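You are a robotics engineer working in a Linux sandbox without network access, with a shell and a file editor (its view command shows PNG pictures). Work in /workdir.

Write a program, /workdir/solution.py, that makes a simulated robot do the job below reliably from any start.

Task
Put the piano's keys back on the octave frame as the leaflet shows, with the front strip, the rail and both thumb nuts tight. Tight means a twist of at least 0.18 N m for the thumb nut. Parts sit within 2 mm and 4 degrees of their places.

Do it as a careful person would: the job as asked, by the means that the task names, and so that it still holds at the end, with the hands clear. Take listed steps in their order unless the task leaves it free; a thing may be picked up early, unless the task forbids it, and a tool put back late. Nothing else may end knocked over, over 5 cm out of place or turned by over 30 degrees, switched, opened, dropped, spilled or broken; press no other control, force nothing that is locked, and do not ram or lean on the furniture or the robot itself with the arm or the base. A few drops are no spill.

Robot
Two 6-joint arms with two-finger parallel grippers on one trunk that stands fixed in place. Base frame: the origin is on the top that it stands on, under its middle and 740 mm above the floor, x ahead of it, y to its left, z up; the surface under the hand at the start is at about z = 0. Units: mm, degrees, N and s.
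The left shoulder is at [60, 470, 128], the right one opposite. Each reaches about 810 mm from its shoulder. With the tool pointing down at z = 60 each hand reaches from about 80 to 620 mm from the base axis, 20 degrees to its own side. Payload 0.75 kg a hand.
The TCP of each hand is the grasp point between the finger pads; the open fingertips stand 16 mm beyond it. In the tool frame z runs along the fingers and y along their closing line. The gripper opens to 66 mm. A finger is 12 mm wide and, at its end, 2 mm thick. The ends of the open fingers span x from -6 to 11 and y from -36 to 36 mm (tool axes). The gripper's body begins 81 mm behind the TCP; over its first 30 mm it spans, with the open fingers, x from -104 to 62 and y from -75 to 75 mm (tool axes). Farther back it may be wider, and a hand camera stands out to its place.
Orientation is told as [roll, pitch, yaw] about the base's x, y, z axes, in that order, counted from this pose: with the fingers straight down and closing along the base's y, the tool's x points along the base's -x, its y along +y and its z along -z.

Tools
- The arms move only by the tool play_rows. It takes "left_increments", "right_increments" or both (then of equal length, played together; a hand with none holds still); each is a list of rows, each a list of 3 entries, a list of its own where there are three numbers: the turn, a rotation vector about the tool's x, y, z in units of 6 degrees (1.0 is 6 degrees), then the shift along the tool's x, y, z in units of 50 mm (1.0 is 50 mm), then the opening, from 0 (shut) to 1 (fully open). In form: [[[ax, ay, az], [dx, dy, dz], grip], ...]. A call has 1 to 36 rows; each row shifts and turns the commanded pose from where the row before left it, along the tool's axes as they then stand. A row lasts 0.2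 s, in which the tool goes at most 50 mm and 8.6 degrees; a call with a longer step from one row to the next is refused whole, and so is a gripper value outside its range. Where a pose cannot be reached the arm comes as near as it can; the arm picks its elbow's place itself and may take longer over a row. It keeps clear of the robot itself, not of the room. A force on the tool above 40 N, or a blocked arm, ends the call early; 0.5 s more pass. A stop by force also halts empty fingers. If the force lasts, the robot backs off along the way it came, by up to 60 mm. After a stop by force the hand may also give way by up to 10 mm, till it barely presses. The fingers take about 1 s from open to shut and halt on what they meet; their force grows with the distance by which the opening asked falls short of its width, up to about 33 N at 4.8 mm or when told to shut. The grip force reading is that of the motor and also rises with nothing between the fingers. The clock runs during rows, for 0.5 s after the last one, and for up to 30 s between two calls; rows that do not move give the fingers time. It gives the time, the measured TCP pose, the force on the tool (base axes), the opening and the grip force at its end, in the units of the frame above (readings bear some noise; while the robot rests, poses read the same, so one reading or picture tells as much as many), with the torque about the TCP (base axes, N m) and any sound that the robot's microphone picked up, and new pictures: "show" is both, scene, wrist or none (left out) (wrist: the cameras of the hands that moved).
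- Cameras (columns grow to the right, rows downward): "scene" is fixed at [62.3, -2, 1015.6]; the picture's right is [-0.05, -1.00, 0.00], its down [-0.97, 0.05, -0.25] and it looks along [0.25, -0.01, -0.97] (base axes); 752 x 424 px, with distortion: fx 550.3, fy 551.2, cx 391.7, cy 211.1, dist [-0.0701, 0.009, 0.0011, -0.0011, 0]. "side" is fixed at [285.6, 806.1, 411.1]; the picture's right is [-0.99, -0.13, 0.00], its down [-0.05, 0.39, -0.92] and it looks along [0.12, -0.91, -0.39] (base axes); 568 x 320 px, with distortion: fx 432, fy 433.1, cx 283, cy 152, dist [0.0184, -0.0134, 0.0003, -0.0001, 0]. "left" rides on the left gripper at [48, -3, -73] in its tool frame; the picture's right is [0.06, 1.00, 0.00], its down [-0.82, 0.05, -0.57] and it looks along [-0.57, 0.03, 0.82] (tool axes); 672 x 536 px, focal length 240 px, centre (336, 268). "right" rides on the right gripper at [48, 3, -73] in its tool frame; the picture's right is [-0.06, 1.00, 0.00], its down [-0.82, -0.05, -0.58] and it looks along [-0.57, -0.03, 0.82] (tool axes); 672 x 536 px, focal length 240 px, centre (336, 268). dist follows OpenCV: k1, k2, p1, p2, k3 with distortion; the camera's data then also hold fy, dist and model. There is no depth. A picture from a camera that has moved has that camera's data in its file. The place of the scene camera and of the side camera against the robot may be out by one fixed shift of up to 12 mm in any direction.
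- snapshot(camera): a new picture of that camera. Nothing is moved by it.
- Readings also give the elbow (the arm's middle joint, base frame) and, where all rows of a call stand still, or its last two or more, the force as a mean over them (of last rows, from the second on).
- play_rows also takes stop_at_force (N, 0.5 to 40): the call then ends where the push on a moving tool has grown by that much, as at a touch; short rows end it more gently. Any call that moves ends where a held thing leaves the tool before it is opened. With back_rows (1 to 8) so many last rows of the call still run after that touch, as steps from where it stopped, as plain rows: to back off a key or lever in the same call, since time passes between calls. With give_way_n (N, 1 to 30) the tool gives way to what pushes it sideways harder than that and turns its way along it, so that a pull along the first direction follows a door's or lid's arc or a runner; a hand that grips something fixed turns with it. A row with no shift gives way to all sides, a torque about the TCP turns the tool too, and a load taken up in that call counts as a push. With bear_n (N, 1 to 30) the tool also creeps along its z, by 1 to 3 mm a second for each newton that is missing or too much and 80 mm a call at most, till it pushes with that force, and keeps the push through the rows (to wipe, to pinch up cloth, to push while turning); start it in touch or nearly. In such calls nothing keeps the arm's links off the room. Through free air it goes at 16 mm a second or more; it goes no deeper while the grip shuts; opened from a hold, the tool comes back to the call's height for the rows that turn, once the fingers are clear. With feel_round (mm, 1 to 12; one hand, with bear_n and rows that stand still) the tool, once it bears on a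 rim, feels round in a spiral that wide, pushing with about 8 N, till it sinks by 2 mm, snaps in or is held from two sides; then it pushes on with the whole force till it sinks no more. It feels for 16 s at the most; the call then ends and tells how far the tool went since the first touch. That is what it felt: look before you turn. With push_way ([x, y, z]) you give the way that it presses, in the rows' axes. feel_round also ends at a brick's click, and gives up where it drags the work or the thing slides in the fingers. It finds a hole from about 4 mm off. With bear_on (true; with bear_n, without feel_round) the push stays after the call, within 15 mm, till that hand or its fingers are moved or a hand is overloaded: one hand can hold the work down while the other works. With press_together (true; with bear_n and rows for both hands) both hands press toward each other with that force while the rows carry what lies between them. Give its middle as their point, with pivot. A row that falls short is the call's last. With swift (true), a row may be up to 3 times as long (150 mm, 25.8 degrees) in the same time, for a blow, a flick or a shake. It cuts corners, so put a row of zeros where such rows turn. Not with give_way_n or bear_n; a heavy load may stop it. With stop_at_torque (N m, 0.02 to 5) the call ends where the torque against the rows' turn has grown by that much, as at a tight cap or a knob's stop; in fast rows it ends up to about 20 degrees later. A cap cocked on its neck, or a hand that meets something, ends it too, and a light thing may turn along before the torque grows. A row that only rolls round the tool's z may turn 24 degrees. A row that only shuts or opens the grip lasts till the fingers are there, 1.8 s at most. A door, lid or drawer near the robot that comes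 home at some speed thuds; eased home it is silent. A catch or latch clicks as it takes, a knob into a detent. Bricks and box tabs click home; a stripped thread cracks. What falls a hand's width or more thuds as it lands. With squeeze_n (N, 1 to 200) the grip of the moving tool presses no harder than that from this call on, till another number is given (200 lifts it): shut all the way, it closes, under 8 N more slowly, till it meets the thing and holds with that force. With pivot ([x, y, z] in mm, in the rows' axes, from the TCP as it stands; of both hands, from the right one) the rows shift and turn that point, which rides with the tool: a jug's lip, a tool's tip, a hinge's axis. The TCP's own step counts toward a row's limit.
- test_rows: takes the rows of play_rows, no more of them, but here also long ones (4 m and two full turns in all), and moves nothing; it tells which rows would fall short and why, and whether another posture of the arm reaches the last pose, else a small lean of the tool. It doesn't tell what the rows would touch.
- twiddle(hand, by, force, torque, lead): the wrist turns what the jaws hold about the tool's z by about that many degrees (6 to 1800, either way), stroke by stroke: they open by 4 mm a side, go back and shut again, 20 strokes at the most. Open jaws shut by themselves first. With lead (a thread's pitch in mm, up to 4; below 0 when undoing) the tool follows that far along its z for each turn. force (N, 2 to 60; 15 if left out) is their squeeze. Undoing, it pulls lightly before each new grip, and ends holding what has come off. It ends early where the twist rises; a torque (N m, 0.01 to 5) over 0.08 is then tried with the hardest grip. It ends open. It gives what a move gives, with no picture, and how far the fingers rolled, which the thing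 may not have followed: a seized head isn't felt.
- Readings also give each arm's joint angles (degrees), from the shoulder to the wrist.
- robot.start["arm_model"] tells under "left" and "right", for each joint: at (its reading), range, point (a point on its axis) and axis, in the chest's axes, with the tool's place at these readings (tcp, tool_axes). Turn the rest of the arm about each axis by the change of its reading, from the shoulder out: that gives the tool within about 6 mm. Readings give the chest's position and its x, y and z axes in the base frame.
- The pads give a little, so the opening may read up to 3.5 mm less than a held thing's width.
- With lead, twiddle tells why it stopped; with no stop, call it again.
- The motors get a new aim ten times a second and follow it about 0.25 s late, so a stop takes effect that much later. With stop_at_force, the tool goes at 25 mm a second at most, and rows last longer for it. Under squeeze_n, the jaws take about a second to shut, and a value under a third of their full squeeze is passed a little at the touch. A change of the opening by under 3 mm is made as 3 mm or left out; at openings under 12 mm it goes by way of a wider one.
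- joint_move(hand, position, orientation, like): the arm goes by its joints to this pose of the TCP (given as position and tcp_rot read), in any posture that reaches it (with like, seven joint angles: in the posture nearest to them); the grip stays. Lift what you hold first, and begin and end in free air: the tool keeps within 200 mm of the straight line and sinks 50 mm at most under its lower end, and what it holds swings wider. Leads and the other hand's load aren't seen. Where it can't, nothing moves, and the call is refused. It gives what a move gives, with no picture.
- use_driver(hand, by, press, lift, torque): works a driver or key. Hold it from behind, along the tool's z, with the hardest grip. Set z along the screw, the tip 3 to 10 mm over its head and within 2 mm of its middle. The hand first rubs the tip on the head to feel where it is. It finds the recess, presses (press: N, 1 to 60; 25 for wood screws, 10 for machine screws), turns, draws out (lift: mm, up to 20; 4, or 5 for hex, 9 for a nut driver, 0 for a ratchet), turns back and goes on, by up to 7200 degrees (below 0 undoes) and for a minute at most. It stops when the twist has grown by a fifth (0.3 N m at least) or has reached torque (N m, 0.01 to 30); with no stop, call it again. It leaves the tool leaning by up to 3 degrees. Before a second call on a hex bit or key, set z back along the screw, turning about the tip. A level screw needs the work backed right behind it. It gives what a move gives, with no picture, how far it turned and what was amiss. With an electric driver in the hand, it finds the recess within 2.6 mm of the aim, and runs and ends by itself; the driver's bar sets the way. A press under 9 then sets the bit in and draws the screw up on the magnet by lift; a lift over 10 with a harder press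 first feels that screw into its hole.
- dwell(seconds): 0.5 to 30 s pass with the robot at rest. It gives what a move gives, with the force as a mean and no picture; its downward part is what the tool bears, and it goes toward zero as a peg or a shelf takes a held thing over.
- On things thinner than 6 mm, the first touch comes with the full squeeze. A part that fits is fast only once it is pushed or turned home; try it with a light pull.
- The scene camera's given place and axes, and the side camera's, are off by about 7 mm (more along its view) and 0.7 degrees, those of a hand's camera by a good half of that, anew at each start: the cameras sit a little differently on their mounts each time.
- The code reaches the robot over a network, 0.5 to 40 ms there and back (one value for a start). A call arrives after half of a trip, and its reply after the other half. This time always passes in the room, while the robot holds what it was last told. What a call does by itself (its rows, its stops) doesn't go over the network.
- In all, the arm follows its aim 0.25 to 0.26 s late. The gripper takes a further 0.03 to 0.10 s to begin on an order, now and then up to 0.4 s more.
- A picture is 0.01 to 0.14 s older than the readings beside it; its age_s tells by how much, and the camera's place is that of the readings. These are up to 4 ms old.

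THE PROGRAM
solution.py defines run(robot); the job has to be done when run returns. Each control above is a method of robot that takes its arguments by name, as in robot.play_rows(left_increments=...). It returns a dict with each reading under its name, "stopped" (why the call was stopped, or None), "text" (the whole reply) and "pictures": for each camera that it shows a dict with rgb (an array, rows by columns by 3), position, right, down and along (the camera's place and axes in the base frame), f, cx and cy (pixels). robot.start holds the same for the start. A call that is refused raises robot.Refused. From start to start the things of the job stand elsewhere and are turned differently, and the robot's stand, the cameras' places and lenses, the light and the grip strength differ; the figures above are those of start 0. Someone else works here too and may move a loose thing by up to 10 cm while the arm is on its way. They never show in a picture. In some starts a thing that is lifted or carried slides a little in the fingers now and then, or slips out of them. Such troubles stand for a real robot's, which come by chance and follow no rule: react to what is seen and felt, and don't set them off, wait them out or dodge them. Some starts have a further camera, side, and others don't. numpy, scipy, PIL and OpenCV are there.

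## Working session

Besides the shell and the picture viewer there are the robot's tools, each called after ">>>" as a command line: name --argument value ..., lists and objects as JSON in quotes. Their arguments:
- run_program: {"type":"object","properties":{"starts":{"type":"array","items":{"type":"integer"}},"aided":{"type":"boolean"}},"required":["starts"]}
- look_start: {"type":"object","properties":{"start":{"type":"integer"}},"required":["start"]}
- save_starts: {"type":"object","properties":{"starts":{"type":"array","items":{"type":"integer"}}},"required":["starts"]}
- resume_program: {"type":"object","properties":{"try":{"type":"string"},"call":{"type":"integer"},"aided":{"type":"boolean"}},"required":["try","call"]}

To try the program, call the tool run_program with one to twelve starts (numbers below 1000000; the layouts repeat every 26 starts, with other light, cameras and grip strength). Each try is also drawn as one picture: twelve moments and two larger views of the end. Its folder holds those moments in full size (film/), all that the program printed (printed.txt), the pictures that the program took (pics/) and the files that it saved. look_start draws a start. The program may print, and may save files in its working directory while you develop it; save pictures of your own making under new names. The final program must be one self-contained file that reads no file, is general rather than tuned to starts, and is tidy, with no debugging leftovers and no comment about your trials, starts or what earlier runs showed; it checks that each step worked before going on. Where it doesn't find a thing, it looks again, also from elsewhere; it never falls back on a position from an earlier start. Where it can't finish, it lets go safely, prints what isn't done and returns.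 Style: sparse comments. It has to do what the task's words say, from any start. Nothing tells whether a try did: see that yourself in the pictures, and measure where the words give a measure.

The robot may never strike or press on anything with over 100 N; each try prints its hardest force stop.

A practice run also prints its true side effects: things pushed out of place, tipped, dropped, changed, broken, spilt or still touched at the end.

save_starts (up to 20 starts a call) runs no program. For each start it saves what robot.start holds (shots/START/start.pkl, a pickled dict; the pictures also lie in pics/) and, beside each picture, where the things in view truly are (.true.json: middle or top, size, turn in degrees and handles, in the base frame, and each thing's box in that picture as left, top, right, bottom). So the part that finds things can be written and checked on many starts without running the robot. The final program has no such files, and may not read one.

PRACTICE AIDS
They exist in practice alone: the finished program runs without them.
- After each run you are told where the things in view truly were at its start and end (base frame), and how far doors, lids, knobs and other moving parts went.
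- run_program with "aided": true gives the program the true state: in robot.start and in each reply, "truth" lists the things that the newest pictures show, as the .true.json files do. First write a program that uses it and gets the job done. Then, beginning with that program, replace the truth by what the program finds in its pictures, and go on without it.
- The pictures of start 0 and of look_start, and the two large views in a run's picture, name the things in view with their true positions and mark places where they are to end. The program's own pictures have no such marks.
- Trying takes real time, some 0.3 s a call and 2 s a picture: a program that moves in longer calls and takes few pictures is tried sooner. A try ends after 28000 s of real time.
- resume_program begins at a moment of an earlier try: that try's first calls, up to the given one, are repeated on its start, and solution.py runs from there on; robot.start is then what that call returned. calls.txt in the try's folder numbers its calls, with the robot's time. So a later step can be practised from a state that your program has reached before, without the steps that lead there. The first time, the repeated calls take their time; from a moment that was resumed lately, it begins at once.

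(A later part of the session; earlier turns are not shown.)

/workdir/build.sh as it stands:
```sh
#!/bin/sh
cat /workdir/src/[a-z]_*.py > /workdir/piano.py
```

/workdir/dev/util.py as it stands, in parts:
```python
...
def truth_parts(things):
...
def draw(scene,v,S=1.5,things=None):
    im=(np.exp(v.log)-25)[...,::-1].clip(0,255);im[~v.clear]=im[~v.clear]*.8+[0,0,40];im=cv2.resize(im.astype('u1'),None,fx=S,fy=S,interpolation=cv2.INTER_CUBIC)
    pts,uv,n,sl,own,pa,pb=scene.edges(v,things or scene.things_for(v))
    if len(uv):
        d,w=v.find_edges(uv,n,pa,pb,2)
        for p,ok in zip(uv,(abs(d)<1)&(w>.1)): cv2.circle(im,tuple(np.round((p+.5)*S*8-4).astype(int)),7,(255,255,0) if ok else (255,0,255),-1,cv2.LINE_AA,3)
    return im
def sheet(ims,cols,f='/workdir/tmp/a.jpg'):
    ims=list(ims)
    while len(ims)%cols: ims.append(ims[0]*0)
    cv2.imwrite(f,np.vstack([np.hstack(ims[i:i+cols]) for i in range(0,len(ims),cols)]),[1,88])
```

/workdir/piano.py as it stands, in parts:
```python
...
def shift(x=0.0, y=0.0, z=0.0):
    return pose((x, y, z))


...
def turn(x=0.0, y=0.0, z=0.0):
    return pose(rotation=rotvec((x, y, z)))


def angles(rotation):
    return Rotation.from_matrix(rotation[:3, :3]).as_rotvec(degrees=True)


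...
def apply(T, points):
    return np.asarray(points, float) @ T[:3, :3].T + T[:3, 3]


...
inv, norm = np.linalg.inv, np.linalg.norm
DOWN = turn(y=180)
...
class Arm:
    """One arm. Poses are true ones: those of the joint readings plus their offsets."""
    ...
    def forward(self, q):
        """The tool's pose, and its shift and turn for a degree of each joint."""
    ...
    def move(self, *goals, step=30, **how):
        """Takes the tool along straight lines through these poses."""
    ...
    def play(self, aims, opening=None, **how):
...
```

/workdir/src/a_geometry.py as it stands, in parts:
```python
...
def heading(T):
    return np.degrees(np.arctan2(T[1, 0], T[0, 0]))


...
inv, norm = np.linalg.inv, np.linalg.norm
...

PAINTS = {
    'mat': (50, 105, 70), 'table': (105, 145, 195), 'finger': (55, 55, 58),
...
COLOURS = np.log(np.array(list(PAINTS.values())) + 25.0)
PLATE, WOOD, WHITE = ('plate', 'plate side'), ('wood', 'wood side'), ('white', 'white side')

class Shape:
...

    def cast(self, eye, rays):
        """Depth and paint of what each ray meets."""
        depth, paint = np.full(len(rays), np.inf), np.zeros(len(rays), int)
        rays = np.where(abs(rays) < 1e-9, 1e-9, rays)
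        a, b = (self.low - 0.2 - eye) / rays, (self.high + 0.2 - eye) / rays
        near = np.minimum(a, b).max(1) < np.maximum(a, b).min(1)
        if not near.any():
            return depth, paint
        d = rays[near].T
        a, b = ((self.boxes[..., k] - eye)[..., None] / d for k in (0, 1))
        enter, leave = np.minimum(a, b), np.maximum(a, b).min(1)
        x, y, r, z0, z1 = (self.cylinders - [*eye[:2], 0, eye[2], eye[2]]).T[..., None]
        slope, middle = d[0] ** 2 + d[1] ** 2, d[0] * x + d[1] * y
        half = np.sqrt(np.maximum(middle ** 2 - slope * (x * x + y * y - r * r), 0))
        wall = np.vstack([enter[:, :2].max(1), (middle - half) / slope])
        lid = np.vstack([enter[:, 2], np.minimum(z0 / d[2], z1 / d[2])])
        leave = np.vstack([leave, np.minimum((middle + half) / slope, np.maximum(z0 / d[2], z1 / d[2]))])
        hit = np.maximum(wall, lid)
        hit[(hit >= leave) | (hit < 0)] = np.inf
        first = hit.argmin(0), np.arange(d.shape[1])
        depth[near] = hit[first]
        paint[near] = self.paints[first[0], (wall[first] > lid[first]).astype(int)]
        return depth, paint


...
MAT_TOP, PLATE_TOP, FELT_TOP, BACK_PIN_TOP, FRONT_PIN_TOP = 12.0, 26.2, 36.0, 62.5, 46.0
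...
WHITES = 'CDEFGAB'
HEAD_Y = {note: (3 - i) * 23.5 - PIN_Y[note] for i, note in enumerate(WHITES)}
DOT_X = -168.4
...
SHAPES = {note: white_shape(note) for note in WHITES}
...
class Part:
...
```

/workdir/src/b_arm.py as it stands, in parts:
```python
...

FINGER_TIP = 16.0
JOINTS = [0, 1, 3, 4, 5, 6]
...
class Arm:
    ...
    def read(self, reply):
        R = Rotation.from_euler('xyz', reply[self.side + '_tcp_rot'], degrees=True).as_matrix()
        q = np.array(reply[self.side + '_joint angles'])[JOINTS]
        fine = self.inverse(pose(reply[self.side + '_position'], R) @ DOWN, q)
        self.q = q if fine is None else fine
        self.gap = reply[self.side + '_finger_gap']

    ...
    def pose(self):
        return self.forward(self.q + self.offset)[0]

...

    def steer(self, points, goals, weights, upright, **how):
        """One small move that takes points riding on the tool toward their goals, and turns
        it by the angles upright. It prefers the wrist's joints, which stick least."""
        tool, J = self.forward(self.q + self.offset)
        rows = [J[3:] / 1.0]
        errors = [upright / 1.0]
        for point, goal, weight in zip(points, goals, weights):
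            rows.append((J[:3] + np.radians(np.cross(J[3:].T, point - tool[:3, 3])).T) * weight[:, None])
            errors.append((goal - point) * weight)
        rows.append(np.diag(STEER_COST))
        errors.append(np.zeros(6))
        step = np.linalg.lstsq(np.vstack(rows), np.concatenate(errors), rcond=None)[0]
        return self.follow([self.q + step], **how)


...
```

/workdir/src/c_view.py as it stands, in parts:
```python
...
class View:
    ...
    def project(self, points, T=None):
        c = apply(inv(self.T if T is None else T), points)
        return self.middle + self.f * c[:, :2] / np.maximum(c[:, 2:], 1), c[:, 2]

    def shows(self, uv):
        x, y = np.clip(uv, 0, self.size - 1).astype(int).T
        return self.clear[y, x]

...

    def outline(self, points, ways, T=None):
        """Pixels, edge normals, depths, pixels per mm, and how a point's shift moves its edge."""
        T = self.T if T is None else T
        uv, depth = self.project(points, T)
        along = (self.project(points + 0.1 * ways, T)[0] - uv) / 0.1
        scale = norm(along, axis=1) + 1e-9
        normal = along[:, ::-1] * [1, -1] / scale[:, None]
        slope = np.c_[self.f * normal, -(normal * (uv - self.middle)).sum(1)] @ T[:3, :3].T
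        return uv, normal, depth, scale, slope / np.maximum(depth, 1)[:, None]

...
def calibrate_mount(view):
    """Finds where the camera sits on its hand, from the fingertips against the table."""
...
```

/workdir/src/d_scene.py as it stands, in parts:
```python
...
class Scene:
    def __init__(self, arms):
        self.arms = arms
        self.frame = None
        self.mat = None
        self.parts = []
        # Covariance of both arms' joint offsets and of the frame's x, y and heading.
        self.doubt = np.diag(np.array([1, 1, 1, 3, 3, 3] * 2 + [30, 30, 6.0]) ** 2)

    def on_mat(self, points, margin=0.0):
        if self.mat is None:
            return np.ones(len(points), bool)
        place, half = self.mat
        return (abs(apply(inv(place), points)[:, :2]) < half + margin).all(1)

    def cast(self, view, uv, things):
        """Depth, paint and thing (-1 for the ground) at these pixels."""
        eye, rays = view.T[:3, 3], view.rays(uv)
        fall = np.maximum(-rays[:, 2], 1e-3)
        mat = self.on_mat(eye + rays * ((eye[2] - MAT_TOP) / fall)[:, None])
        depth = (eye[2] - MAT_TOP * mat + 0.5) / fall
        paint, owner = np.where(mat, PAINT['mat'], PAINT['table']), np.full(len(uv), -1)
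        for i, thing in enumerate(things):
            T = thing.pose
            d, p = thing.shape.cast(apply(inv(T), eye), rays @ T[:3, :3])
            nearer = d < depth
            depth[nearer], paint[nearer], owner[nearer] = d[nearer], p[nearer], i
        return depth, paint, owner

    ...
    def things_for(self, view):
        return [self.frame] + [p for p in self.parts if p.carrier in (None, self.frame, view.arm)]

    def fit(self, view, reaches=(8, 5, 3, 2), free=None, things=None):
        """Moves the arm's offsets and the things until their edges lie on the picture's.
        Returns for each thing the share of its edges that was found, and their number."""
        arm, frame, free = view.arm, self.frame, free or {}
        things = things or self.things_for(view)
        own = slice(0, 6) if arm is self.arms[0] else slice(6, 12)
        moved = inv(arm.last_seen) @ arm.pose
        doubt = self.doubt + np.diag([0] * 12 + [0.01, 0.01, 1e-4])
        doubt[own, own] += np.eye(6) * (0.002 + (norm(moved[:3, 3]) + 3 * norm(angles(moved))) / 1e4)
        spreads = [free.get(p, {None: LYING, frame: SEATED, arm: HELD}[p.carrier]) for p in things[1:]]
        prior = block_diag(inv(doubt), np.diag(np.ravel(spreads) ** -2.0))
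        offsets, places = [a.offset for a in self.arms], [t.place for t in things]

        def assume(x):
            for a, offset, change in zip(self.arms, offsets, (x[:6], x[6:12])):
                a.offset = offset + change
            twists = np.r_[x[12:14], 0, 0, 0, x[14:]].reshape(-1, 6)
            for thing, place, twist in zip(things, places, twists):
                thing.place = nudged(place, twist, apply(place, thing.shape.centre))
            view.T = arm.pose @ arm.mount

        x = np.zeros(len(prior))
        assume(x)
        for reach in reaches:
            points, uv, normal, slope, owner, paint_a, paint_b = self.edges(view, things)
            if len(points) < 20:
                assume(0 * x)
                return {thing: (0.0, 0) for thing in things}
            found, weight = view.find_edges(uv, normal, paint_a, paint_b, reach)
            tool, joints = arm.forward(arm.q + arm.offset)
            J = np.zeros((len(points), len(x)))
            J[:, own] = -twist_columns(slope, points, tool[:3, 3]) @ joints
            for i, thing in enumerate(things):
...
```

>>> run_program --starts '[0,13]'

```text
start 0: the program ran to its end; ended at 186 s after 188 calls; force stops 0; side effects: none; picture: runs/013_start0/film.png
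truly, at the start (base frame, mm): octave frame middle [302.0, -34.0, 48.0], turned -89.0 degrees; red-dot key middle [312.0, 281.0, 22.0], turned -89.0 degrees; black piano key middle [327.0, -292.0, 28.0], turned -89.0 degrees; orange-dot key middle [324.0, -194.0, 22.0], turned -89.0 degrees; black piano key middle [328.0, -334.0, 28.0], turned -89.0 degrees; yellow-dot key middle [315.0, 181.0, 22.0], turned -89.0 degrees; green-dot key middle [325.0, -244.0, 22.0], turned -89.0 degrees; black piano key middle [329.0, -376.0, 28.0], turned -89.0 degrees; blue-dot key middle [311.0, 331.0, 22.0], turned -89.0 degrees; black piano key middle [446.0, -275.0, 28.0], turned 1.0 degrees; purple-dot key middle [316.0, 131.0, 22.0], turned -89.0 degrees; black piano key middle [488.0, -274.0, 28.0], turned 1.0 degrees; pink-dot key middle [314.0, 231.0, 22.0], turned -89.0 degrees; front strip middle [464.0, 234.0, 25.0], turned -89.0 degrees; key rail middle [470.0, -30.0, 19.0], turned -89.0 degrees; thumb nut middle [188.0, 263.0, 21.0], turned -89.0 degrees
truly, at the end (base frame, mm): octave frame middle [302.0, -34.0, 48.0], turned -89.0 degrees; red-dot key middle [312.0, 281.0, 22.0], turned -89.0 degrees; black piano key middle [327.0, -292.0, 28.0], turned -89.0 degrees; orange-dot key middle [324.0, -194.0, 22.0], turned -89.0 degrees; black piano key middle [328.0, -334.0, 28.0], turned -89.0 degrees; yellow-dot key middle [315.0, 181.0, 22.0], turned -89.0 degrees; green-dot key middle [325.0, -244.0, 22.0], turned -89.0 degrees; black piano key middle [329.0, -376.0, 28.0], turned -89.0 degrees; blue-dot key middle [311.0, 331.0, 22.0], turned -89.0 degrees; black piano key middle [446.0, -275.0, 28.0], turned 1.0 degrees; purple-dot key middle [316.0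, 131.0, 22.0], turned -89.0 degrees; black piano key middle [488.0, -274.0, 28.0], turned 1.0 degrees; pink-dot key middle [314.0, 231.0, 22.0], turned -89.0 degrees; front strip middle [464.0, 234.0, 25.0], turned -89.0 degrees; key rail middle [470.0, -30.0, 19.0], turned -89.0 degrees; thumb nut middle [188.0, 263.0, 21.0], turned -89.0 degrees
still [0.01 0.02 0.02 0.02 0.03 0.01] [0.04 0.05 0.04]
.01 [0.01 0.01 0.02 0.00 0.01 0.01] [0.05 0.03 0.05]
.1 [0.00 0.01 0.01 0.00 0.01 0.00] [0.02 0.03 0.03]
.1+3 [0.01 0.02 0.03 0.01 0.03 0.01] [0.04 0.09 0.04]
still [0.00 0.00 0.00 0.00 0.00 0.00] [0.02 0.00 0.00]
ramp1 [0.02 0.03 0.11 0.02 0.06 0.02] [0.19 0.27 0.48]
ramp1+3 [0.02 0.03 0.11 0.05 0.05 0.02] [0.17 0.22 0.57]
ramp5 [0.03 0.03 0.15 0.03 0.12 0.04] [0.21 0.15 0.73]
ramptail [0.01 0.02 0.11 0.03 0.09 0.03] [0.16 0.21 0.61]
rampstop [0.02 0.04 0.10 0.03 0.07 0.03] [0.16 0.18 0.34]
rampswift [0.01 0.03 0.14 0.03 0.09 0.02] [0.11 0.24 0.71]

start 13: the program ran to its end; ended at 187 s after 188 calls; force stops 0; side effects: none; picture: runs/013_start13/film.png
truly, at the start (base frame, mm): octave frame middle [266.0, 24.0, 48.0], turned -96.0 degrees; red-dot key middle [316.0, 336.0, 22.0], turned -96.0 degrees; black piano key middle [259.0, -235.0, 28.0], turned -96.0 degrees; orange-dot key middle [268.0, -137.0, 22.0], turned -96.0 degrees; black piano key middle [255.0, -276.0, 28.0], turned -96.0 degrees; yellow-dot key middle [306.0, 236.0, 22.0], turned -96.0 degrees; green-dot key middle [263.0, -187.0, 22.0], turned -96.0 degrees; black piano key middle [251.0, -318.0, 28.0], turned -96.0 degrees; blue-dot key middle [321.0, 385.0, 22.0], turned -96.0 degrees; black piano key middle [379.0, -233.0, 28.0], turned -6.0 degrees;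 purple-dot key middle [301.0, 186.0, 22.0], turned -96.0 degrees; black piano key middle [421.0, -237.0, 28.0], turned -6.0 degrees; pink-dot key middle [311.0, 286.0, 22.0], turned -96.0 degrees; front strip middle [460.0, 271.0, 25.0], turned -96.0 degrees; key rail middle [433.0, 7.0, 19.0], turned -96.0 degrees; thumb nut middle [190.0, 333.0, 21.0], turned -96.0 degrees
truly, at the end (base frame, mm): octave frame middle [266.0, 24.0, 48.0], turned -96.0 degrees; red-dot key middle [316.0, 336.0, 22.0], turned -96.0 degrees; black piano key middle [259.0, -235.0, 28.0], turned -96.0 degrees; orange-dot key middle [268.0, -137.0, 22.0], turned -96.0 degrees; black piano key middle [255.0, -276.0, 28.0], turned -96.0 degrees; yellow-dot key middle [306.0, 236.0, 22.0], turned -96.0 degrees; green-dot key middle [263.0, -187.0, 22.0], turned -96.0 degrees; black piano key middle [251.0, -318.0, 28.0], turned -96.0 degrees; blue-dot key middle [321.0, 385.0, 22.0], turned -96.0 degrees; black piano key middle [379.0, -233.0, 28.0], turned -6.0 degrees; purple-dot key middle [301.0, 186.0, 22.0], turned -96.0 degrees; black piano key middle [421.0, -237.0, 28.0], turned -6.0 degrees; pink-dot key middle [311.0, 286.0, 22.0], turned -96.0 degrees; front strip middle [460.0, 271.0, 25.0], turned -96.0 degrees; key rail middle [433.0, 7.0, 19.0], turned -96.0 degrees; thumb nut middle [190.0, 333.0, 21.0], turned -96.0 degrees
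still [0.02 0.02 0.03 0.02 0.03 0.02] [0.06 0.09 0.07]
.01 [0.01 0.01 0.03 0.02 0.03 0.01] [0.02 0.04 0.03]
.1 [0.01 0.03 0.04 0.02 0.03 0.01] [0.07 0.07 0.10]
.1+3 [0.01 0.01 0.02 0.02 0.03 0.01] [0.06 0.03 0.05]
still [0.00 0.00 0.01 0.00 0.01 0.00] [0.02 0.00 0.03]
ramp1 [0.02 0.04 0.15 0.03 0.11 0.02] [0.15 0.20 0.79]
ramp1+3 [0.02 0.04 0.09 0.04 0.07 0.02] [0.16 0.14 0.39]
ramp5 [0.02 0.02 0.10 0.03 0.05 0.02] [0.19 0.28 0.50]
ramptail [0.02 0.03 0.12 0.02 0.08 0.02] [0.13 0.23 0.60]
rampstop [0.01 0.03 0.08 0.01 0.06 0.03] [0.09 0.22 0.29]
rampswift [0.01 0.04 0.13 0.03 0.07 0.02] [0.16 0.27 0.56]
```

```bash
cd /workdir; cat > solution.py <<'E'
import sys,pickle; sys.path.insert(0,'/workdir')
from piano import *
np.set_printoptions(precision=1,suppress=True,linewidth=200,floatmode='fixed')
def run(robot):
    L,a=[Arm(robot,s) for s in('left','right')];log=[];rng=np.random.default_rng(1)
    L.move(shift(220,330,200)@DOWN);a.move(shift(300,-270,200)@DOWN)
    P=np.array([(-85,0,20),(80,0,20)]);R={}
    for rep in range(4):
      for mode in('wrist','wrist+comp','wrist+slow','cart'):
        G=shift(290+rng.normal()*10,-20+rng.normal()*20,60)@turn(z=-3)
        a.move(shift(290,-150,165)@DOWN,shift(z=105)@G@DOWN,step=45)
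        a.move(shift(z=90)@G@DOWN,step=8);res=[]
        for k in range(10):
            T,J=a.forward(a.q);goal=G@DOWN;p=apply(T,P);e=apply(goal,P)-p;res.append(np.r_[e[0,:2],e[1,1],angles(goal@inv(T))[:2]])
            Jp=[J[:3]+np.radians(np.cross(J[3:].T,x-T[:3,3])).T for x in p]
            A=np.array([Jp[0][0],Jp[0][1],Jp[1][1]]);b=res[-1][:3]
            dz=np.linalg.solve(J,[0,0,-2,0,0,0]);dq=np.zeros(6);kw={}
            if mode=='cart': dq=np.linalg.solve(J,np.r_[b[0],(b[1]+b[2])/2,0,0,0,np.degrees((b[1]-b[2])/165)])
            else: dq[3:]=np.linalg.solve(A[:,3:],b)*.9
            c=a.command+dz+dq
            if k==0: c[0]=a.q[0]+a.lag[0,0]
            if mode=='wrist+comp':
                need=a.lag[:,0]+.7*a.lag[:,1]*np.sign(dq+dz)-(a.command-a.q)
                c[3:]+=np.where((need*(dq+dz)>0)&(abs(dq)>.1),need,0)[3:]
            if mode=='wrist+slow': kw=dict(stop_at_force=35)
            q0=a.q;c0=a.command;a.play([c],**kw);log.append((mode,k,q0,c0,a.q,c,res[-1]))
        R.setdefault(mode,[]).append(res)
    for m,r in R.items():
        r=np.array(r);print(m,'back',np.sqrt((r[...,:2]**2).sum(2).mean(0)),'front',np.sqrt((r[:,3:,2]**2).mean()).round(2),'max',np.hypot(r[:,3:,0],r[:,3:,1]).max().round(1),'tilt',abs(r[:,-1,3:]).max().round(1))
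    pickle.dump(log,open('log.pkl','wb'))
E
```

```text
(no output)
```

>>> run_program --starts '[0,13,9]'

```text
start 0: the program ran to its end; ended at 185 s after 194 calls; force stops 0; side effects: none; picture: runs/014_start0/film.png
truly, at the start (base frame, mm): octave frame middle [302.0, -34.0, 48.0], turned -89.0 degrees; red-dot key middle [312.0, 281.0, 22.0], turned -89.0 degrees; black piano key middle [327.0, -292.0, 28.0], turned -89.0 degrees; orange-dot key middle [324.0, -194.0, 22.0], turned -89.0 degrees; black piano key middle [328.0, -334.0, 28.0], turned -89.0 degrees; yellow-dot key middle [315.0, 181.0, 22.0], turned -89.0 degrees; green-dot key middle [325.0, -244.0, 22.0], turned -89.0 degrees; black piano key middle [329.0, -376.0, 28.0], turned -89.0 degrees; blue-dot key middle [311.0, 331.0, 22.0], turned -89.0 degrees; black piano key middle [446.0, -275.0, 28.0], turned 1.0 degrees; purple-dot key middle [316.0, 131.0, 22.0], turned -89.0 degrees; black piano key middle [488.0, -274.0, 28.0], turned 1.0 degrees; pink-dot key middle [314.0, 231.0, 22.0], turned -89.0 degrees; front strip middle [464.0, 234.0, 25.0], turned -89.0 degrees; key rail middle [470.0, -30.0, 19.0], turned -89.0 degrees; thumb nut middle [188.0, 263.0, 21.0], turned -89.0 degrees
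truly, at the end (base frame, mm): octave frame middle [302.0, -34.0, 48.0], turned -89.0 degrees; red-dot key middle [312.0, 281.0, 22.0], turned -89.0 degrees; black piano key middle [327.0, -292.0, 28.0], turned -89.0 degrees; orange-dot key middle [324.0, -194.0, 22.0], turned -89.0 degrees; black piano key middle [328.0, -334.0, 28.0], turned -89.0 degrees; yellow-dot key middle [315.0, 181.0, 22.0], turned -89.0 degrees; green-dot key middle [325.0, -244.0, 22.0], turned -89.0 degrees; black piano key middle [329.0, -376.0, 28.0], turned -89.0 degrees; blue-dot key middle [311.0, 331.0, 22.0], turned -89.0 degrees; black piano key middle [446.0, -275.0, 28.0], turned 1.0 degrees; purple-dot key middle [316.0, 131.0, 22.0], turned -89.0 degrees; black piano key middle [488.0, -274.0, 28.0], turned 1.0 degrees; pink-dot key middle [314.0, 231.0, 22.0], turned -89.0 degrees; front strip middle [464.0, 234.0, 25.0], turned -89.0 degrees; key rail middle [470.0, -30.0, 19.0], turned -89.0 degrees; thumb nut middle [188.0, 263.0, 21.0], turned -89.0 degrees
wrist back [0.7 0.8 0.5 0.8 0.4 0.5 0.4 0.4 0.7 0.4] front 0.52 max 1.3 tilt 0.6
wrist+comp back [1.0 0.7 0.6 0.7 0.8 0.8 0.9 0.7 0.7 1.0] front 0.54 max 1.8 tilt 0.7
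wrist+slow back [0.8 0.7 0.8 0.6 0.4 0.6 0.6 1.0 0.5 0.5] front 0.48 max 1.6 tilt 0.7
cart back [0.7 0.8 0.5 0.7 1.0 1.0 1.9 1.0 0.9 1.2] front 0.84 max 3.4 tilt 0.8

start 13: the program ran to its end; ended at 188 s after 194 calls; force stops 0; side effects: none; picture: runs/014_start13/film.png
truly, at the start (base frame, mm): octave frame middle [266.0, 24.0, 48.0], turned -96.0 degrees; red-dot key middle [316.0, 336.0, 22.0], turned -96.0 degrees; black piano key middle [259.0, -235.0, 28.0], turned -96.0 degrees; orange-dot key middle [268.0, -137.0, 22.0], turned -96.0 degrees; black piano key middle [255.0, -276.0, 28.0], turned -96.0 degrees; yellow-dot key middle [306.0, 236.0, 22.0], turned -96.0 degrees; green-dot key middle [263.0, -187.0, 22.0], turned -96.0 degrees; black piano key middle [251.0, -318.0, 28.0], turned -96.0 degrees; blue-dot key middle [321.0, 385.0, 22.0], turned -96.0 degrees; black piano key middle [379.0, -233.0, 28.0], turned -6.0 degrees; purple-dot key middle [301.0, 186.0, 22.0], turned -96.0 degrees; black piano key middle [421.0, -237.0, 28.0], turned -6.0 degrees; pink-dot key middle [311.0, 286.0, 22.0], turned -96.0 degrees; front strip middle [460.0, 271.0, 25.0], turned -96.0 degrees; key rail middle [433.0, 7.0, 19.0], turned -96.0 degrees; thumb nut middle [190.0, 333.0, 21.0], turned -96.0 degrees
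truly, at the end (base frame, mm): octave frame middle [266.0, 24.0, 48.0], turned -96.0 degrees; red-dot key middle [316.0, 336.0, 22.0], turned -96.0 degrees; black piano key middle [259.0, -235.0, 28.0], turned -96.0 degrees; orange-dot key middle [268.0, -137.0, 22.0], turned -96.0 degrees; black piano key middle [255.0, -276.0, 28.0], turned -96.0 degrees; yellow-dot key middle [306.0, 236.0, 22.0], turned -96.0 degrees; green-dot key middle [263.0, -187.0, 22.0], turned -96.0 degrees; black piano key middle [251.0, -318.0, 28.0], turned -96.0 degrees; blue-dot key middle [321.0, 385.0, 22.0], turned -96.0 degrees; black piano key middle [379.0, -233.0, 28.0], turned -6.0 degrees; purple-dot key middle [301.0, 186.0, 22.0], turned -96.0 degrees; black piano key middle [421.0, -237.0, 28.0], turned -6.0 degrees; pink-dot key middle [311.0, 286.0, 22.0], turned -96.0 degrees; front strip middle [460.0, 271.0, 25.0], turned -96.0 degrees; key rail middle [433.0, 7.0, 19.0], turned -96.0 degrees; thumb nut middle [190.0, 333.0, 21.0], turned -96.0 degrees
wrist back [1.0 0.5 0.3 0.2 0.3 0.4 0.5 0.8 0.9 0.7] front 0.56 max 1.5 tilt 0.5
wrist+comp back [1.3 0.6 1.2 0.9 0.7 0.9 0.5 0.7 0.7 0.9] front 0.66 max 1.7 tilt 0.8
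wrist+slow back [1.5 1.3 1.1 0.8 0.5 0.7 0.7 0.5 0.6 0.5] front 0.5 max 1.2 tilt 1.4
cart back [1.1 1.0 1.0 0.9 0.7 1.2 0.8 0.9 0.3 1.0] front 0.68 max 1.7 tilt 0.8

start 9: the program ran to its end; ended at 182 s after 194 calls; force stops 0; side effects: none; picture: runs/014_start9/film.png
truly, at the start (base frame, mm): octave frame middle [301.0, -18.0, 48.0], turned -93.0 degrees; red-dot key middle [332.0, 296.0, 22.0], turned -93.0 degrees; black piano key middle [308.0, -277.0, 28.0], turned -92.0 degrees; orange-dot key middle [312.0, -179.0, 22.0], turned -93.0 degrees; black piano key middle [306.0, -319.0, 28.0], turned -92.0 degrees; yellow-dot key middle [328.0, 196.0, 22.0], turned -93.0 degrees; green-dot key middle [309.0, -229.0, 22.0], turned -93.0 degrees; black piano key middle [305.0, -361.0, 28.0], turned -92.0 degrees; blue-dot key middle [334.0, 346.0, 22.0], turned -93.0 degrees; black piano key middle [428.0, -268.0, 28.0], turned -2.0 degrees; purple-dot key middle [326.0, 146.0, 22.0], turned -93.0 degrees; black piano key middle [470.0, -270.0, 28.0], turned -2.0 degrees; pink-dot key middle [330.0, 246.0, 22.0], turned -93.0 degrees; front strip middle [480.0, 239.0, 25.0], turned -93.0 degrees; key rail middle [468.0, -26.0, 19.0], turned -93.0 degrees; thumb nut middle [207.0, 286.0, 21.0], turned -93.0 degrees
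truly, at the end (base frame, mm): octave frame middle [301.0, -18.0, 48.0], turned -93.0 degrees; red-dot key middle [332.0, 296.0, 22.0], turned -93.0 degrees; black piano key middle [308.0, -277.0, 28.0], turned -92.0 degrees; orange-dot key middle [312.0, -179.0, 22.0], turned -93.0 degrees; black piano key middle [306.0, -319.0, 28.0], turned -92.0 degrees; yellow-dot key middle [328.0, 196.0, 22.0], turned -93.0 degrees; green-dot key middle [309.0, -229.0, 22.0], turned -93.0 degrees; black piano key middle [305.0, -361.0, 28.0], turned -92.0 degrees; blue-dot key middle [334.0, 346.0, 22.0], turned -93.0 degrees; black piano key middle [428.0, -268.0, 28.0], turned -2.0 degrees; purple-dot key middle [326.0, 146.0, 22.0], turned -93.0 degrees; black piano key middle [470.0, -270.0, 28.0], turned -2.0 degrees; pink-dot key middle [330.0, 246.0, 22.0], turned -93.0 degrees; front strip middle [480.0, 239.0, 25.0], turned -93.0 degrees; key rail middle [468.0, -26.0, 19.0], turned -93.0 degrees; thumb nut middle [207.0, 286.0, 21.0], turned -93.0 degrees
wrist back [1.2 1.2 0.3 0.8 0.7 0.7 0.9 0.6 0.9 0.7] front 0.59 max 1.2 tilt 0.8
wrist+comp back [1.1 0.9 0.6 0.6 0.8 0.4 0.4 0.3 0.6 0.5] front 0.44 max 1.1 tilt 0.7
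wrist+slow back [1.3 0.8 0.7 0.8 0.8 0.5 0.9 0.9 0.4 0.4] front 0.54 max 1.3 tilt 0.7
cart back [1.1 1.1 1.4 0.9 0.9 1.0 1.4 0.7 1.2 1.5] front 0.84 max 2.6 tilt 1.0
```

```bash
cd /workdir
python - <<'E'
s=open('src/b_arm.py').read()
i=s.index("    def steer(self")
s=s[:i]+'''    def steer(self, point, aside, yaw, drop=0.0):
        """A small step down. The wrist alone, whose joints stick least, adds a shift of the
        point and a turn about it."""
        tool, J = self.forward(self.q + self.offset)
        moves = J[:3] + np.radians(np.cross(J[3:].T, point - tool[:3, 3])).T
        step = np.linalg.solve(J, [0, 0, -drop, 0, 0, 0])
        step[3:] += np.linalg.solve(np.vstack([moves[:2], J[5]])[:, 3:], [*aside[:2], yaw])
        count = int(abs(drop) / 4) + 1
        self.play([self.command + step * (i + 1) / count for i in range(count)])

    def set_fingers(self, gap):
        self.play([self.command] * 2, opening=gap / FULL_GAP)


'''
s=s.replace("FINGER_TIP = 16.0","FINGER_TIP, FULL_GAP = 16.0, 66.0")
open('src/b_arm.py','w').write(s)

s=open('src/a_geometry.py').read()
i=s.index("PAINTS = {");j=s.index("PLATE, WOOD, WHITE =")
s=s[:i]+'''# Colour, and how much its hue and its lightness vary.
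PAINTS = {
    'mat': (50, 84, 55, 0.1, 0.45), 'table': (115, 150, 185, 0.06, 0.3),
    'finger': (55, 55, 58, 0.07, 0.5), 'felt': (145, 42, 45, 0.18, 0.35),
    'plate': (80, 77, 80, 0.06, 0.45), 'plate side': (32, 30, 30, 0.1, 0.3),
    'wood': (226, 205, 162, 0.05, 0.17), 'wood side': (125, 104, 62, 0.1, 0.3),
    'white': (233, 233, 226, 0.045, 0.16), 'white side': (155, 155, 150, 0.06, 0.3),
    'black': (50, 49, 48, 0.07, 0.4), 'hole': (45, 35, 20, 0.1, 0.4),
    'brass': (135, 103, 6, 0.2, 0.35), 'brass side': (70, 60, 5, 0.2, 0.35),
    'brown': (150, 100, 72, 0.11, 0.4), 'brown side': (85, 47, 17, 0.1, 0.3),
    'steel': (180, 182, 178, 0.05, 0.3),
    'C': (200, 70, 70, 0.1, 0.2), 'D': (230, 145, 95, 0.1, 0.2), 'E': (222, 195, 75, 0.1, 0.2),
    'F': (90, 162, 95, 0.1, 0.2), 'G': (75, 112, 190, 0.1, 0.2), 'A': (125, 85, 172, 0.1, 0.2),
    'B': (215, 155, 185, 0.1, 0.2)}
PAINT = {name: i for i, name in enumerate(PAINTS)}
COLOURS = np.log(np.array(list(PAINTS.values()))[:, :3] + 25.0)
'''+s[j:]
s=s.replace('''    def cast(self, eye, rays):
        """Depth and paint of what each ray meets."""
        depth, paint = np.full(len(rays), np.inf), np.zeros(len(rays), int)
''','''    def cast(self, T, eye, rays):
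        """Depth and paint of what each ray meets, with the shape at pose T."""
        depth, paint = np.full(len(rays), np.inf), np.zeros(len(rays), int)
        eye, rays = apply(inv(T), eye), rays @ T[:3, :3]
''')
s=s.replace('''        paint[near] = self.paints[first[0], (wall[first] > lid[first]).astype(int)]
''','''        sideways = wall[first] > lid[first]
        if abs(T[2, 1]) > 0.7:
            sideways = ~sideways
        paint[near] = self.paints[first[0], sideways.astype(int)]
''')
open('src/a_geometry.py','w').write(s)

s=open('src/d_scene.py').read()
s=s.replace('''            T = thing.pose
            d, p = thing.shape.cast(apply(inv(T), eye), rays @ T[:3, :3])
''','''            d, p = thing.shape.cast(thing.pose, eye, rays)
''')
s=s.replace('''    def fit(self, view, reaches=(8, 5, 3, 2), free=None, things=None):''','''    def fit(self, view, reaches=(8, 5, 3, 2), free=None, things=None, frame_shift=(0, 0, 0)):''')
s=s.replace('''        x = np.zeros(len(prior))
        assume(x)
''','''        x = np.zeros(len(prior))
        x[12:15] = frame_shift
        assume(x)
''')
s=s.replace("[0.01, 0.01, 1e-4]","[0.05, 0.05, 0.002]")
open('src/d_scene.py','w').write(s)

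s=open('src/c_view.py').read()
s=s.replace('''    def outline(self, points, ways, T=None):''','''    def colours(self, points):
        """The colour at each point of a grid, and whether it is in sight."""
        uv = self.project(points.reshape(-1, 3))[0]
        spots = uv.reshape(*points.shape[:2], 2).clip(-9, 9999).astype(np.float32)
        return cv2.remap(self.log, spots, None, cv2.INTER_LINEAR), self.shows(uv).reshape(points.shape[:2])

    def likeness(self, points, name):
        colours, shown = self.colours(points)
        off = colours - COLOURS[PAINT[name]]
        hue, light = PAINTS[name][3:]
        distance = ((off[..., ::2] - off[..., 1:2]) ** 2).sum(2) / hue ** 2 + (off.mean(2) / light) ** 2
        return (shown / (1 + (distance / 7) ** 2)).astype(np.float32)

    def outline(self, points, ways, T=None):''')
open('src/c_view.py','w').write(s)
E
cat > src/e_search.py <<'E'
# ---------------------------------------------------------------- finding things

CELL = 2.5
STOCK = {**dict.fromkeys(WHITES, 1), 'black': 5, 'nut': 2, 'rail': 1, 'strip': 1}


def level_grid(centre, half, z):
    y, x = np.mgrid[-half:half + 1, -half:half + 1] * CELL
    return np.dstack([x + centre[0], y + centre[1], z + 0 * x])


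def resting(shape, roll=0.0):
    """The pose in which a shape lies on z = 0, its middle over the origin."""
    T = turn(x=roll) @ pose(-shape.centre)
    return shift(z=-min(apply(T, shape.points)[:, 2].min(), apply(T, [0, 0, 0])[2])) @ T


def proposals(view, solids, ground, headings, count, radius=340):
    """Poses, best first, at which the two main paints of these (shape, pose) show from above."""
    half = int(max(norm(apply(T, shape.points)[:, :2], axis=1).max() for shape, T in solids) / CELL) + 5
    eye = np.array([0, 0, 1e5])
    rays = (level_grid((0, 0), half, 0).reshape(-1, 3) - eye) / 1e5
    depths, paints = np.array([shape.cast(T, eye, rays) for shape, T in solids]).transpose(1, 0, 2)
    heights = (1e5 - depths.min(0)).reshape(2 * half + 1, -1)
    paints = np.where(heights > 0, paints[depths.argmin(0), np.arange(len(rays))].reshape(heights.shape), -1)
    centre, layers = view.T[:2, 3] + view.T[:2, 2] * radius / 4, []
    areas = np.bincount(paints[paints >= 0].astype(int))
    for paint in [p for p in np.argsort(-areas)[:2] if areas[p] > 0.12 * areas.max()]:
        inside = (paints == paint).astype(np.float32)
        ring = cv2.dilate(inside, np.ones((9, 9))) - cv2.dilate(inside, np.ones((3, 3)))
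        z = ground + np.median(heights[inside > 0])
        likeness = view.likeness(level_grid(centre, int(radius / CELL), z), list(PAINTS)[paint])
        layers.append((likeness, inside / inside.sum() - 0.8 * ring / ring.sum()))
    scores = []
    for angle in headings:
        M = cv2.getRotationMatrix2D((half, half), -angle, 1)
        maps = [cv2.filter2D(likeness, -1, cv2.warpAffine(kernel, M, kernel.shape),
                             borderType=cv2.BORDER_CONSTANT) for likeness, kernel in layers]
        scores.append(0.5 * (np.mean(maps, 0) + np.min(maps, 0)))
    best, which = np.max(scores, 0), np.argmax(scores, 0)
    grid = level_grid(centre, int(radius / CELL), ground)
    for _ in range(count):
        at = np.unravel_index(best.argmax(), best.shape)
        if best[at] < 0.25:
            return
        T = pose(grid[at]) @ turn(z=headings[which[at]])
        yield T
        best[(abs(apply(inv(T), grid)[..., :2]) < [half * CELL / 2, 11]).all(2)] = 0


def dot_note(view, T):
    """Which white key lies at this pose: told by its dot and by where its head sits on the tail."""
    x, y = np.mgrid[-5:5:7j, -5:5:7j]
    white = np.median(view.colours(apply(T, np.dstack([x - 148, y, 19.8 + 0 * x])))[0], (0, 1))
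    across = np.linspace(-20, 20, 41)
    x, y = np.meshgrid(np.linspace(-157, -139, 7), across)
    head = view.likeness(apply(T, np.dstack([x, y, 19.8 + 0 * x])), 'white').mean(1)
    middle = across[np.convolve(head, np.hanning(31), 'same').argmax()]
    r, a = np.mgrid[2:7:6j, 0:6.1:20j]
    dot = np.dstack([DOT_X + r * np.cos(a), middle + r * np.sin(a), 19.8 + 0 * r])
    tint = view.colours(apply(T, dot))[0].mean((0, 1)) - white
    costs = {}
    for note in WHITES:
        expected = COLOURS[PAINT[note]] - COLOURS[PAINT['white']]
        a, b = (np.r_[c - c.mean(), 0.3 * c.mean()] for c in (tint, expected))
        costs[note] = (norm(a / norm(a) - b / norm(b)) / 0.15) ** 2 + ((middle - HEAD_Y[note]) / 2) ** 2
    return min(costs, key=costs.get)


def find_frame(scene, view):
    frame = scene.frame
    seated = [p for p in scene.parts if p.carrier is frame]
    solids = [(frame.shape, np.eye(4))] + [(p.shape, p.place) for p in seated]
    for T in proposals(view, solids, 0, np.arange(-60, 61, 3), 3):
        moved = np.r_[T[:2, 3] - frame.pose[:2, 3], heading(T) - heading(frame.pose)]
        share, count = scene.fit(view, (10, 8, 5, 3, 2), things=[frame] + seated, frame_shift=moved)[frame]
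        if share > 0.5 and count > 60:
            return True
    return False


def find_mat(scene, view):
    """Widens the mat's rectangle to the green that this picture shows."""
    grid = level_grid(view.T[:2, 3], 160, MAT_TOP)
    green = cv2.blur(view.likeness(grid, 'mat'), (3, 3)) > 0.5
    green = cv2.morphologyEx(green.astype(np.uint8), cv2.MORPH_OPEN, np.ones((5, 5)))
    scene.green = np.vstack([scene.green, grid[green > 0][:, :2]])
    if len(scene.green) > 500:
        centre, size, angle = cv2.minAreaRect(scene.green.astype(np.float32))
        quarter = round(angle / 90)
        scene.mat = shift(*centre) @ turn(z=angle - 90 * quarter), np.roll(size, quarter) / 2


def find_parts(scene, view, radius=340):
    """Adds the missing parts that this picture shows."""
    for model in ('D', 'black', 'nut', 'rail', 'strip'):
        kinds = WHITES if model == 'D' else [model]
        if not any(scene.missing(kind) for kind in kinds):
            continue
        shape = SHAPES[model]
        rest = resting(shape)
        headings = np.arange(0, {'nut': 1, 'rail': 180, 'strip': 180}.get(model, 360), 4)
        for T in proposals(view, [(shape, rest)], MAT_TOP, headings, 9, radius):
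            if not scene.on_mat(T[None, :3, 3], 5)[0]:
                eye = view.T[:3, 3]
                T[:3, 3] += (T[:3, 3] - eye) * MAT_TOP / (eye[2] - MAT_TOP - shape.high[2])
                T[2, 3] = 0
            kind = dot_note(view, T @ rest) if model == 'D' else model
            if scene.missing(kind):
                admit(scene, view, Part(kind, T @ rest))


def admit(scene, view, part):
    """Takes a part into the scene if nothing else explains it, and its edges are there."""
    things = scene.things_for(view)
    spine = part.shape.centre + np.linspace(-0.4, 0.4, 9)[:, None] * (part.shape.high - part.shape.low) * [1, 0, 0]
    uv = view.project(apply(part.pose, spine))[0]
    if (scene.cast(view, uv, things)[2] >= 0).mean() > 0.6:
        return False
    share, count = scene.fit(view, (6, 4, 3, 2), things=things + [part])[part]
    if share > 0.6 and count >= 12 and (part.kind not in WHITES or dot_note(view, part.pose) == part.kind):
        scene.parts.append(part)
        return True
    return False


E
python - <<'E'
s=open('/workdir/src/d_scene.py').read()
s=s.replace('''        self.frame = None
        self.mat = None
''','''        self.frame = Part('frame', shift(x=300))
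        self.mat, self.green = None, np.zeros((0, 2))
''').replace("[30, 30, 6.0]","[100, 100, 30.0]")
s=s.replace('''    def on_mat(self''','''    def missing(self, kind):
        return STOCK[kind] > sum(p.kind == kind for p in self.parts)

    def on_mat(self''')
open('/workdir/src/d_scene.py','w').write(s)
E
./build.sh; cat > dev/t4.py <<'E'
from util import *
ims=[]
for f in sorted(glob.glob('runs/011_*/log.pkl')):
    st,out=pickle.load(open(f,'rb'));sid=f.split('start')[1].split('/')[0]
    if len(sys.argv)>1 and sid not in sys.argv[1:]: continue
    arms=[Arm(types.SimpleNamespace(start=st),s) for s in('left','right')];sc=Scene(arms)
    th=truth_parts(json.load(open(f'shots/{sid}/pics/000_scene.true.json'))['things']);F0=th[0].pose
    for a in arms: a.read(out[0]);calibrate_mount(View(a,out[0]['pictures'][a.side]))
    for k in(3,4,2):
      for a in arms:
        a.read(out[k]);v=View(a,out[k]['pictures'][a.side]);t=time.time();n=len(sc.parts)
        ok=find_frame(sc,v) if k==3 else sc.fit(v)[sc.frame][0]
        find_mat(sc,v);find_parts(sc,v)
        print(sid,k,a.side[0],ok and round(float(ok),1),' '.join(p.kind[:2] for p in sc.parts[n:]),round(time.time()-t,1),end=' | ')
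        if k==3: ims.append(draw(sc,v,1)[:330])
    C=F0@inv(sc.frame.pose);err=[min(norm(apply(C,p.centre)-t.centre) for t in th if t.kind==p.kind) for p in sc.parts if any(t.kind==p.kind for t in th)]
    print('\n   missing',[k for k in STOCK if sc.missing(k)],'frame off',sc.frame.centre-th[0].centre,round(heading(C),1),'errs',np.round(err).astype(int),'mat',(inv(sc.frame.pose)@sc.mat[0])[:2,3],sc.mat[1])
sheet(ims[:8],2)
E
python dev/t4.py
```

```text
1 3 l 1.0 D E B A C G nu nu st 2.6 | 1 3 r 1.0 F bl bl bl 2.3 | 1 4 l 0.8  1.5 | 1 4 r 0.9 bl bl ra 1.0 | 1 2 l 0.7  0.1 | 1 2 r 0.8  0.1 | 
   missing [] frame off [6.28 6.24 0.  ] 0.8 errs [ 1  4  4  3  5  5  5 51 18  2  1  1  1  1  1  1] mat [37.12 -1.78] [164.26 387.15]
11 3 l 1.0 A E B G C st 2.3 | 11 3 r 1.0 D F bl bl bl bl ra 2.5 | 11 4 l 0.6  1.3 | 11 4 r 0.0  1.3 | 11 2 l 0.8 nu nu 1.1 | 11 2 r 0.0  1.7 | 
   missing ['black'] frame off [22.1  9.2  0. ] -3.2 errs [ 1  2  1  1  1 66  1  0  2  2  2  6 43  1 64] mat [ 43.17 -12.93] [176.24 400.66]
12 3 l 1.0 A E B G D C nu nu st 2.4 | 12 3 r 1.0 F bl bl bl bl bl 2.3 | 12 4 l 0.7 ra 0.3 | 12 4 r 0.9  0.1 | 12 2 l 0.6  0.1 | 12 2 r 0.8  0.2 | 
   missing [] frame off [8.29 9.21 0.  ] -1.2 errs [ 1  1  2  3  2  2  2 66 62  2  1  0  1  1  1 15] mat [38.07 -0.91] [163.51 388.53]
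13 3 l 1.0 A D F C G bl bl nu nu ra st 3.0 | 13 3 r 1.0 bl bl bl 1.6 | 13 4 l 0.8  0.6 | 13 4 r 1.0  0.5 | 13 2 l 0.8 E 0.8 | 13 2 r 0.8  0.6 | 
   missing ['B'] frame off [ 5.89 -2.02  0.  ] -0.7 errs [  2   2   2   2   2 463 511   2  65  17 116   1   1   2   1] mat [38.07 -1.54] [164.52 388.58]
17 3 l 1.0 E B A C G D st 2.8 | 17 3 r 1.0 F bl bl bl bl 2.0 | 17 4 l 0.7  1.5 | 17 4 r 0.9 bl ra 0.8 | 17 2 l 0.8 nu nu 0.4 | 17 2 r 0.8  0.1 | 
   missing [] frame off [0.49 1.78 0.  ] 0.0 errs [ 1  3  2  4  4  1 56  2  1  1  1  1  1 17  3 66] mat [37.49 -1.34] [162.59 385.95]
2 3 l 1.0 E A C B G nu nu st 2.5 | 2 3 r 1.0 D F bl bl bl ra 2.6 | 2 4 l 0.0  1.5 | 2 4 r 0.0  1.3 | 2 2 l 0.1  0.7 | 2 2 r 0.2 bl bl 0.8 | 
   missing [] frame off [-9.21  4.58  0.  ] 4.5 errs [ 6  3 10  6 10  2 64 15  5  9  4  4  4 37  9  7] mat [39.46  3.75] [171.16 393.19]
5 3 l 1.0 A E B D G nu nu st 2.4 | 5 3 r 1.0 F bl bl bl bl 2.6 | 5 4 l 0.7 bl ra 1.4 | 5 4 r 0.9  0.6 | 5 2 l 0.6  0.6 | 5 2 r 0.8  0.6 | 
   missing ['C'] frame off [-5.71 -2.    0.  ] -1.0 errs [  1   0   0   2   2  65   1  74   1   1   1   1   1 569  28] mat [37.5  -2.93] [163.33 386.95]
9 3 l 1.0 E A D B G C nu nu st 2.3 | 9 3 r 1.0 F bl bl bl bl ra 2.5 | 9 4 l 0.7  0.5 | 9 4 r 0.7 bl 0.6 | 9 2 l 0.6  0.1 | 9 2 r 0.8  0.1 | 
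   missing [] frame off [7.99 4.67 0.  ] -0.6 errs [ 2  1  2  2  3  2 64  3  4  2  2  2  4  3 44  3] mat [38.67 -0.24] [165.17 389.83]/workdir/piano.py:676: RuntimeWarning: invalid value encountered in divide
  costs[note] = (norm(a / norm(a) - b / norm(b)) / 0.15) ** 2 + ((middle - HEAD_Y[note]) / 2) ** 2
```

```bash
cd /workdir; sed -i 's/if k==3: ims.append(draw(sc,v,1)\[:330\])/if k>2: ims.append(draw(sc,v,1)[:300])/; s/sheet(ims\[:8\],2)/sheet(ims[:12],2)/' dev/t4.py; python dev/t4.py 13 2 2>&1 | grep -c . 
```

```text
6
```

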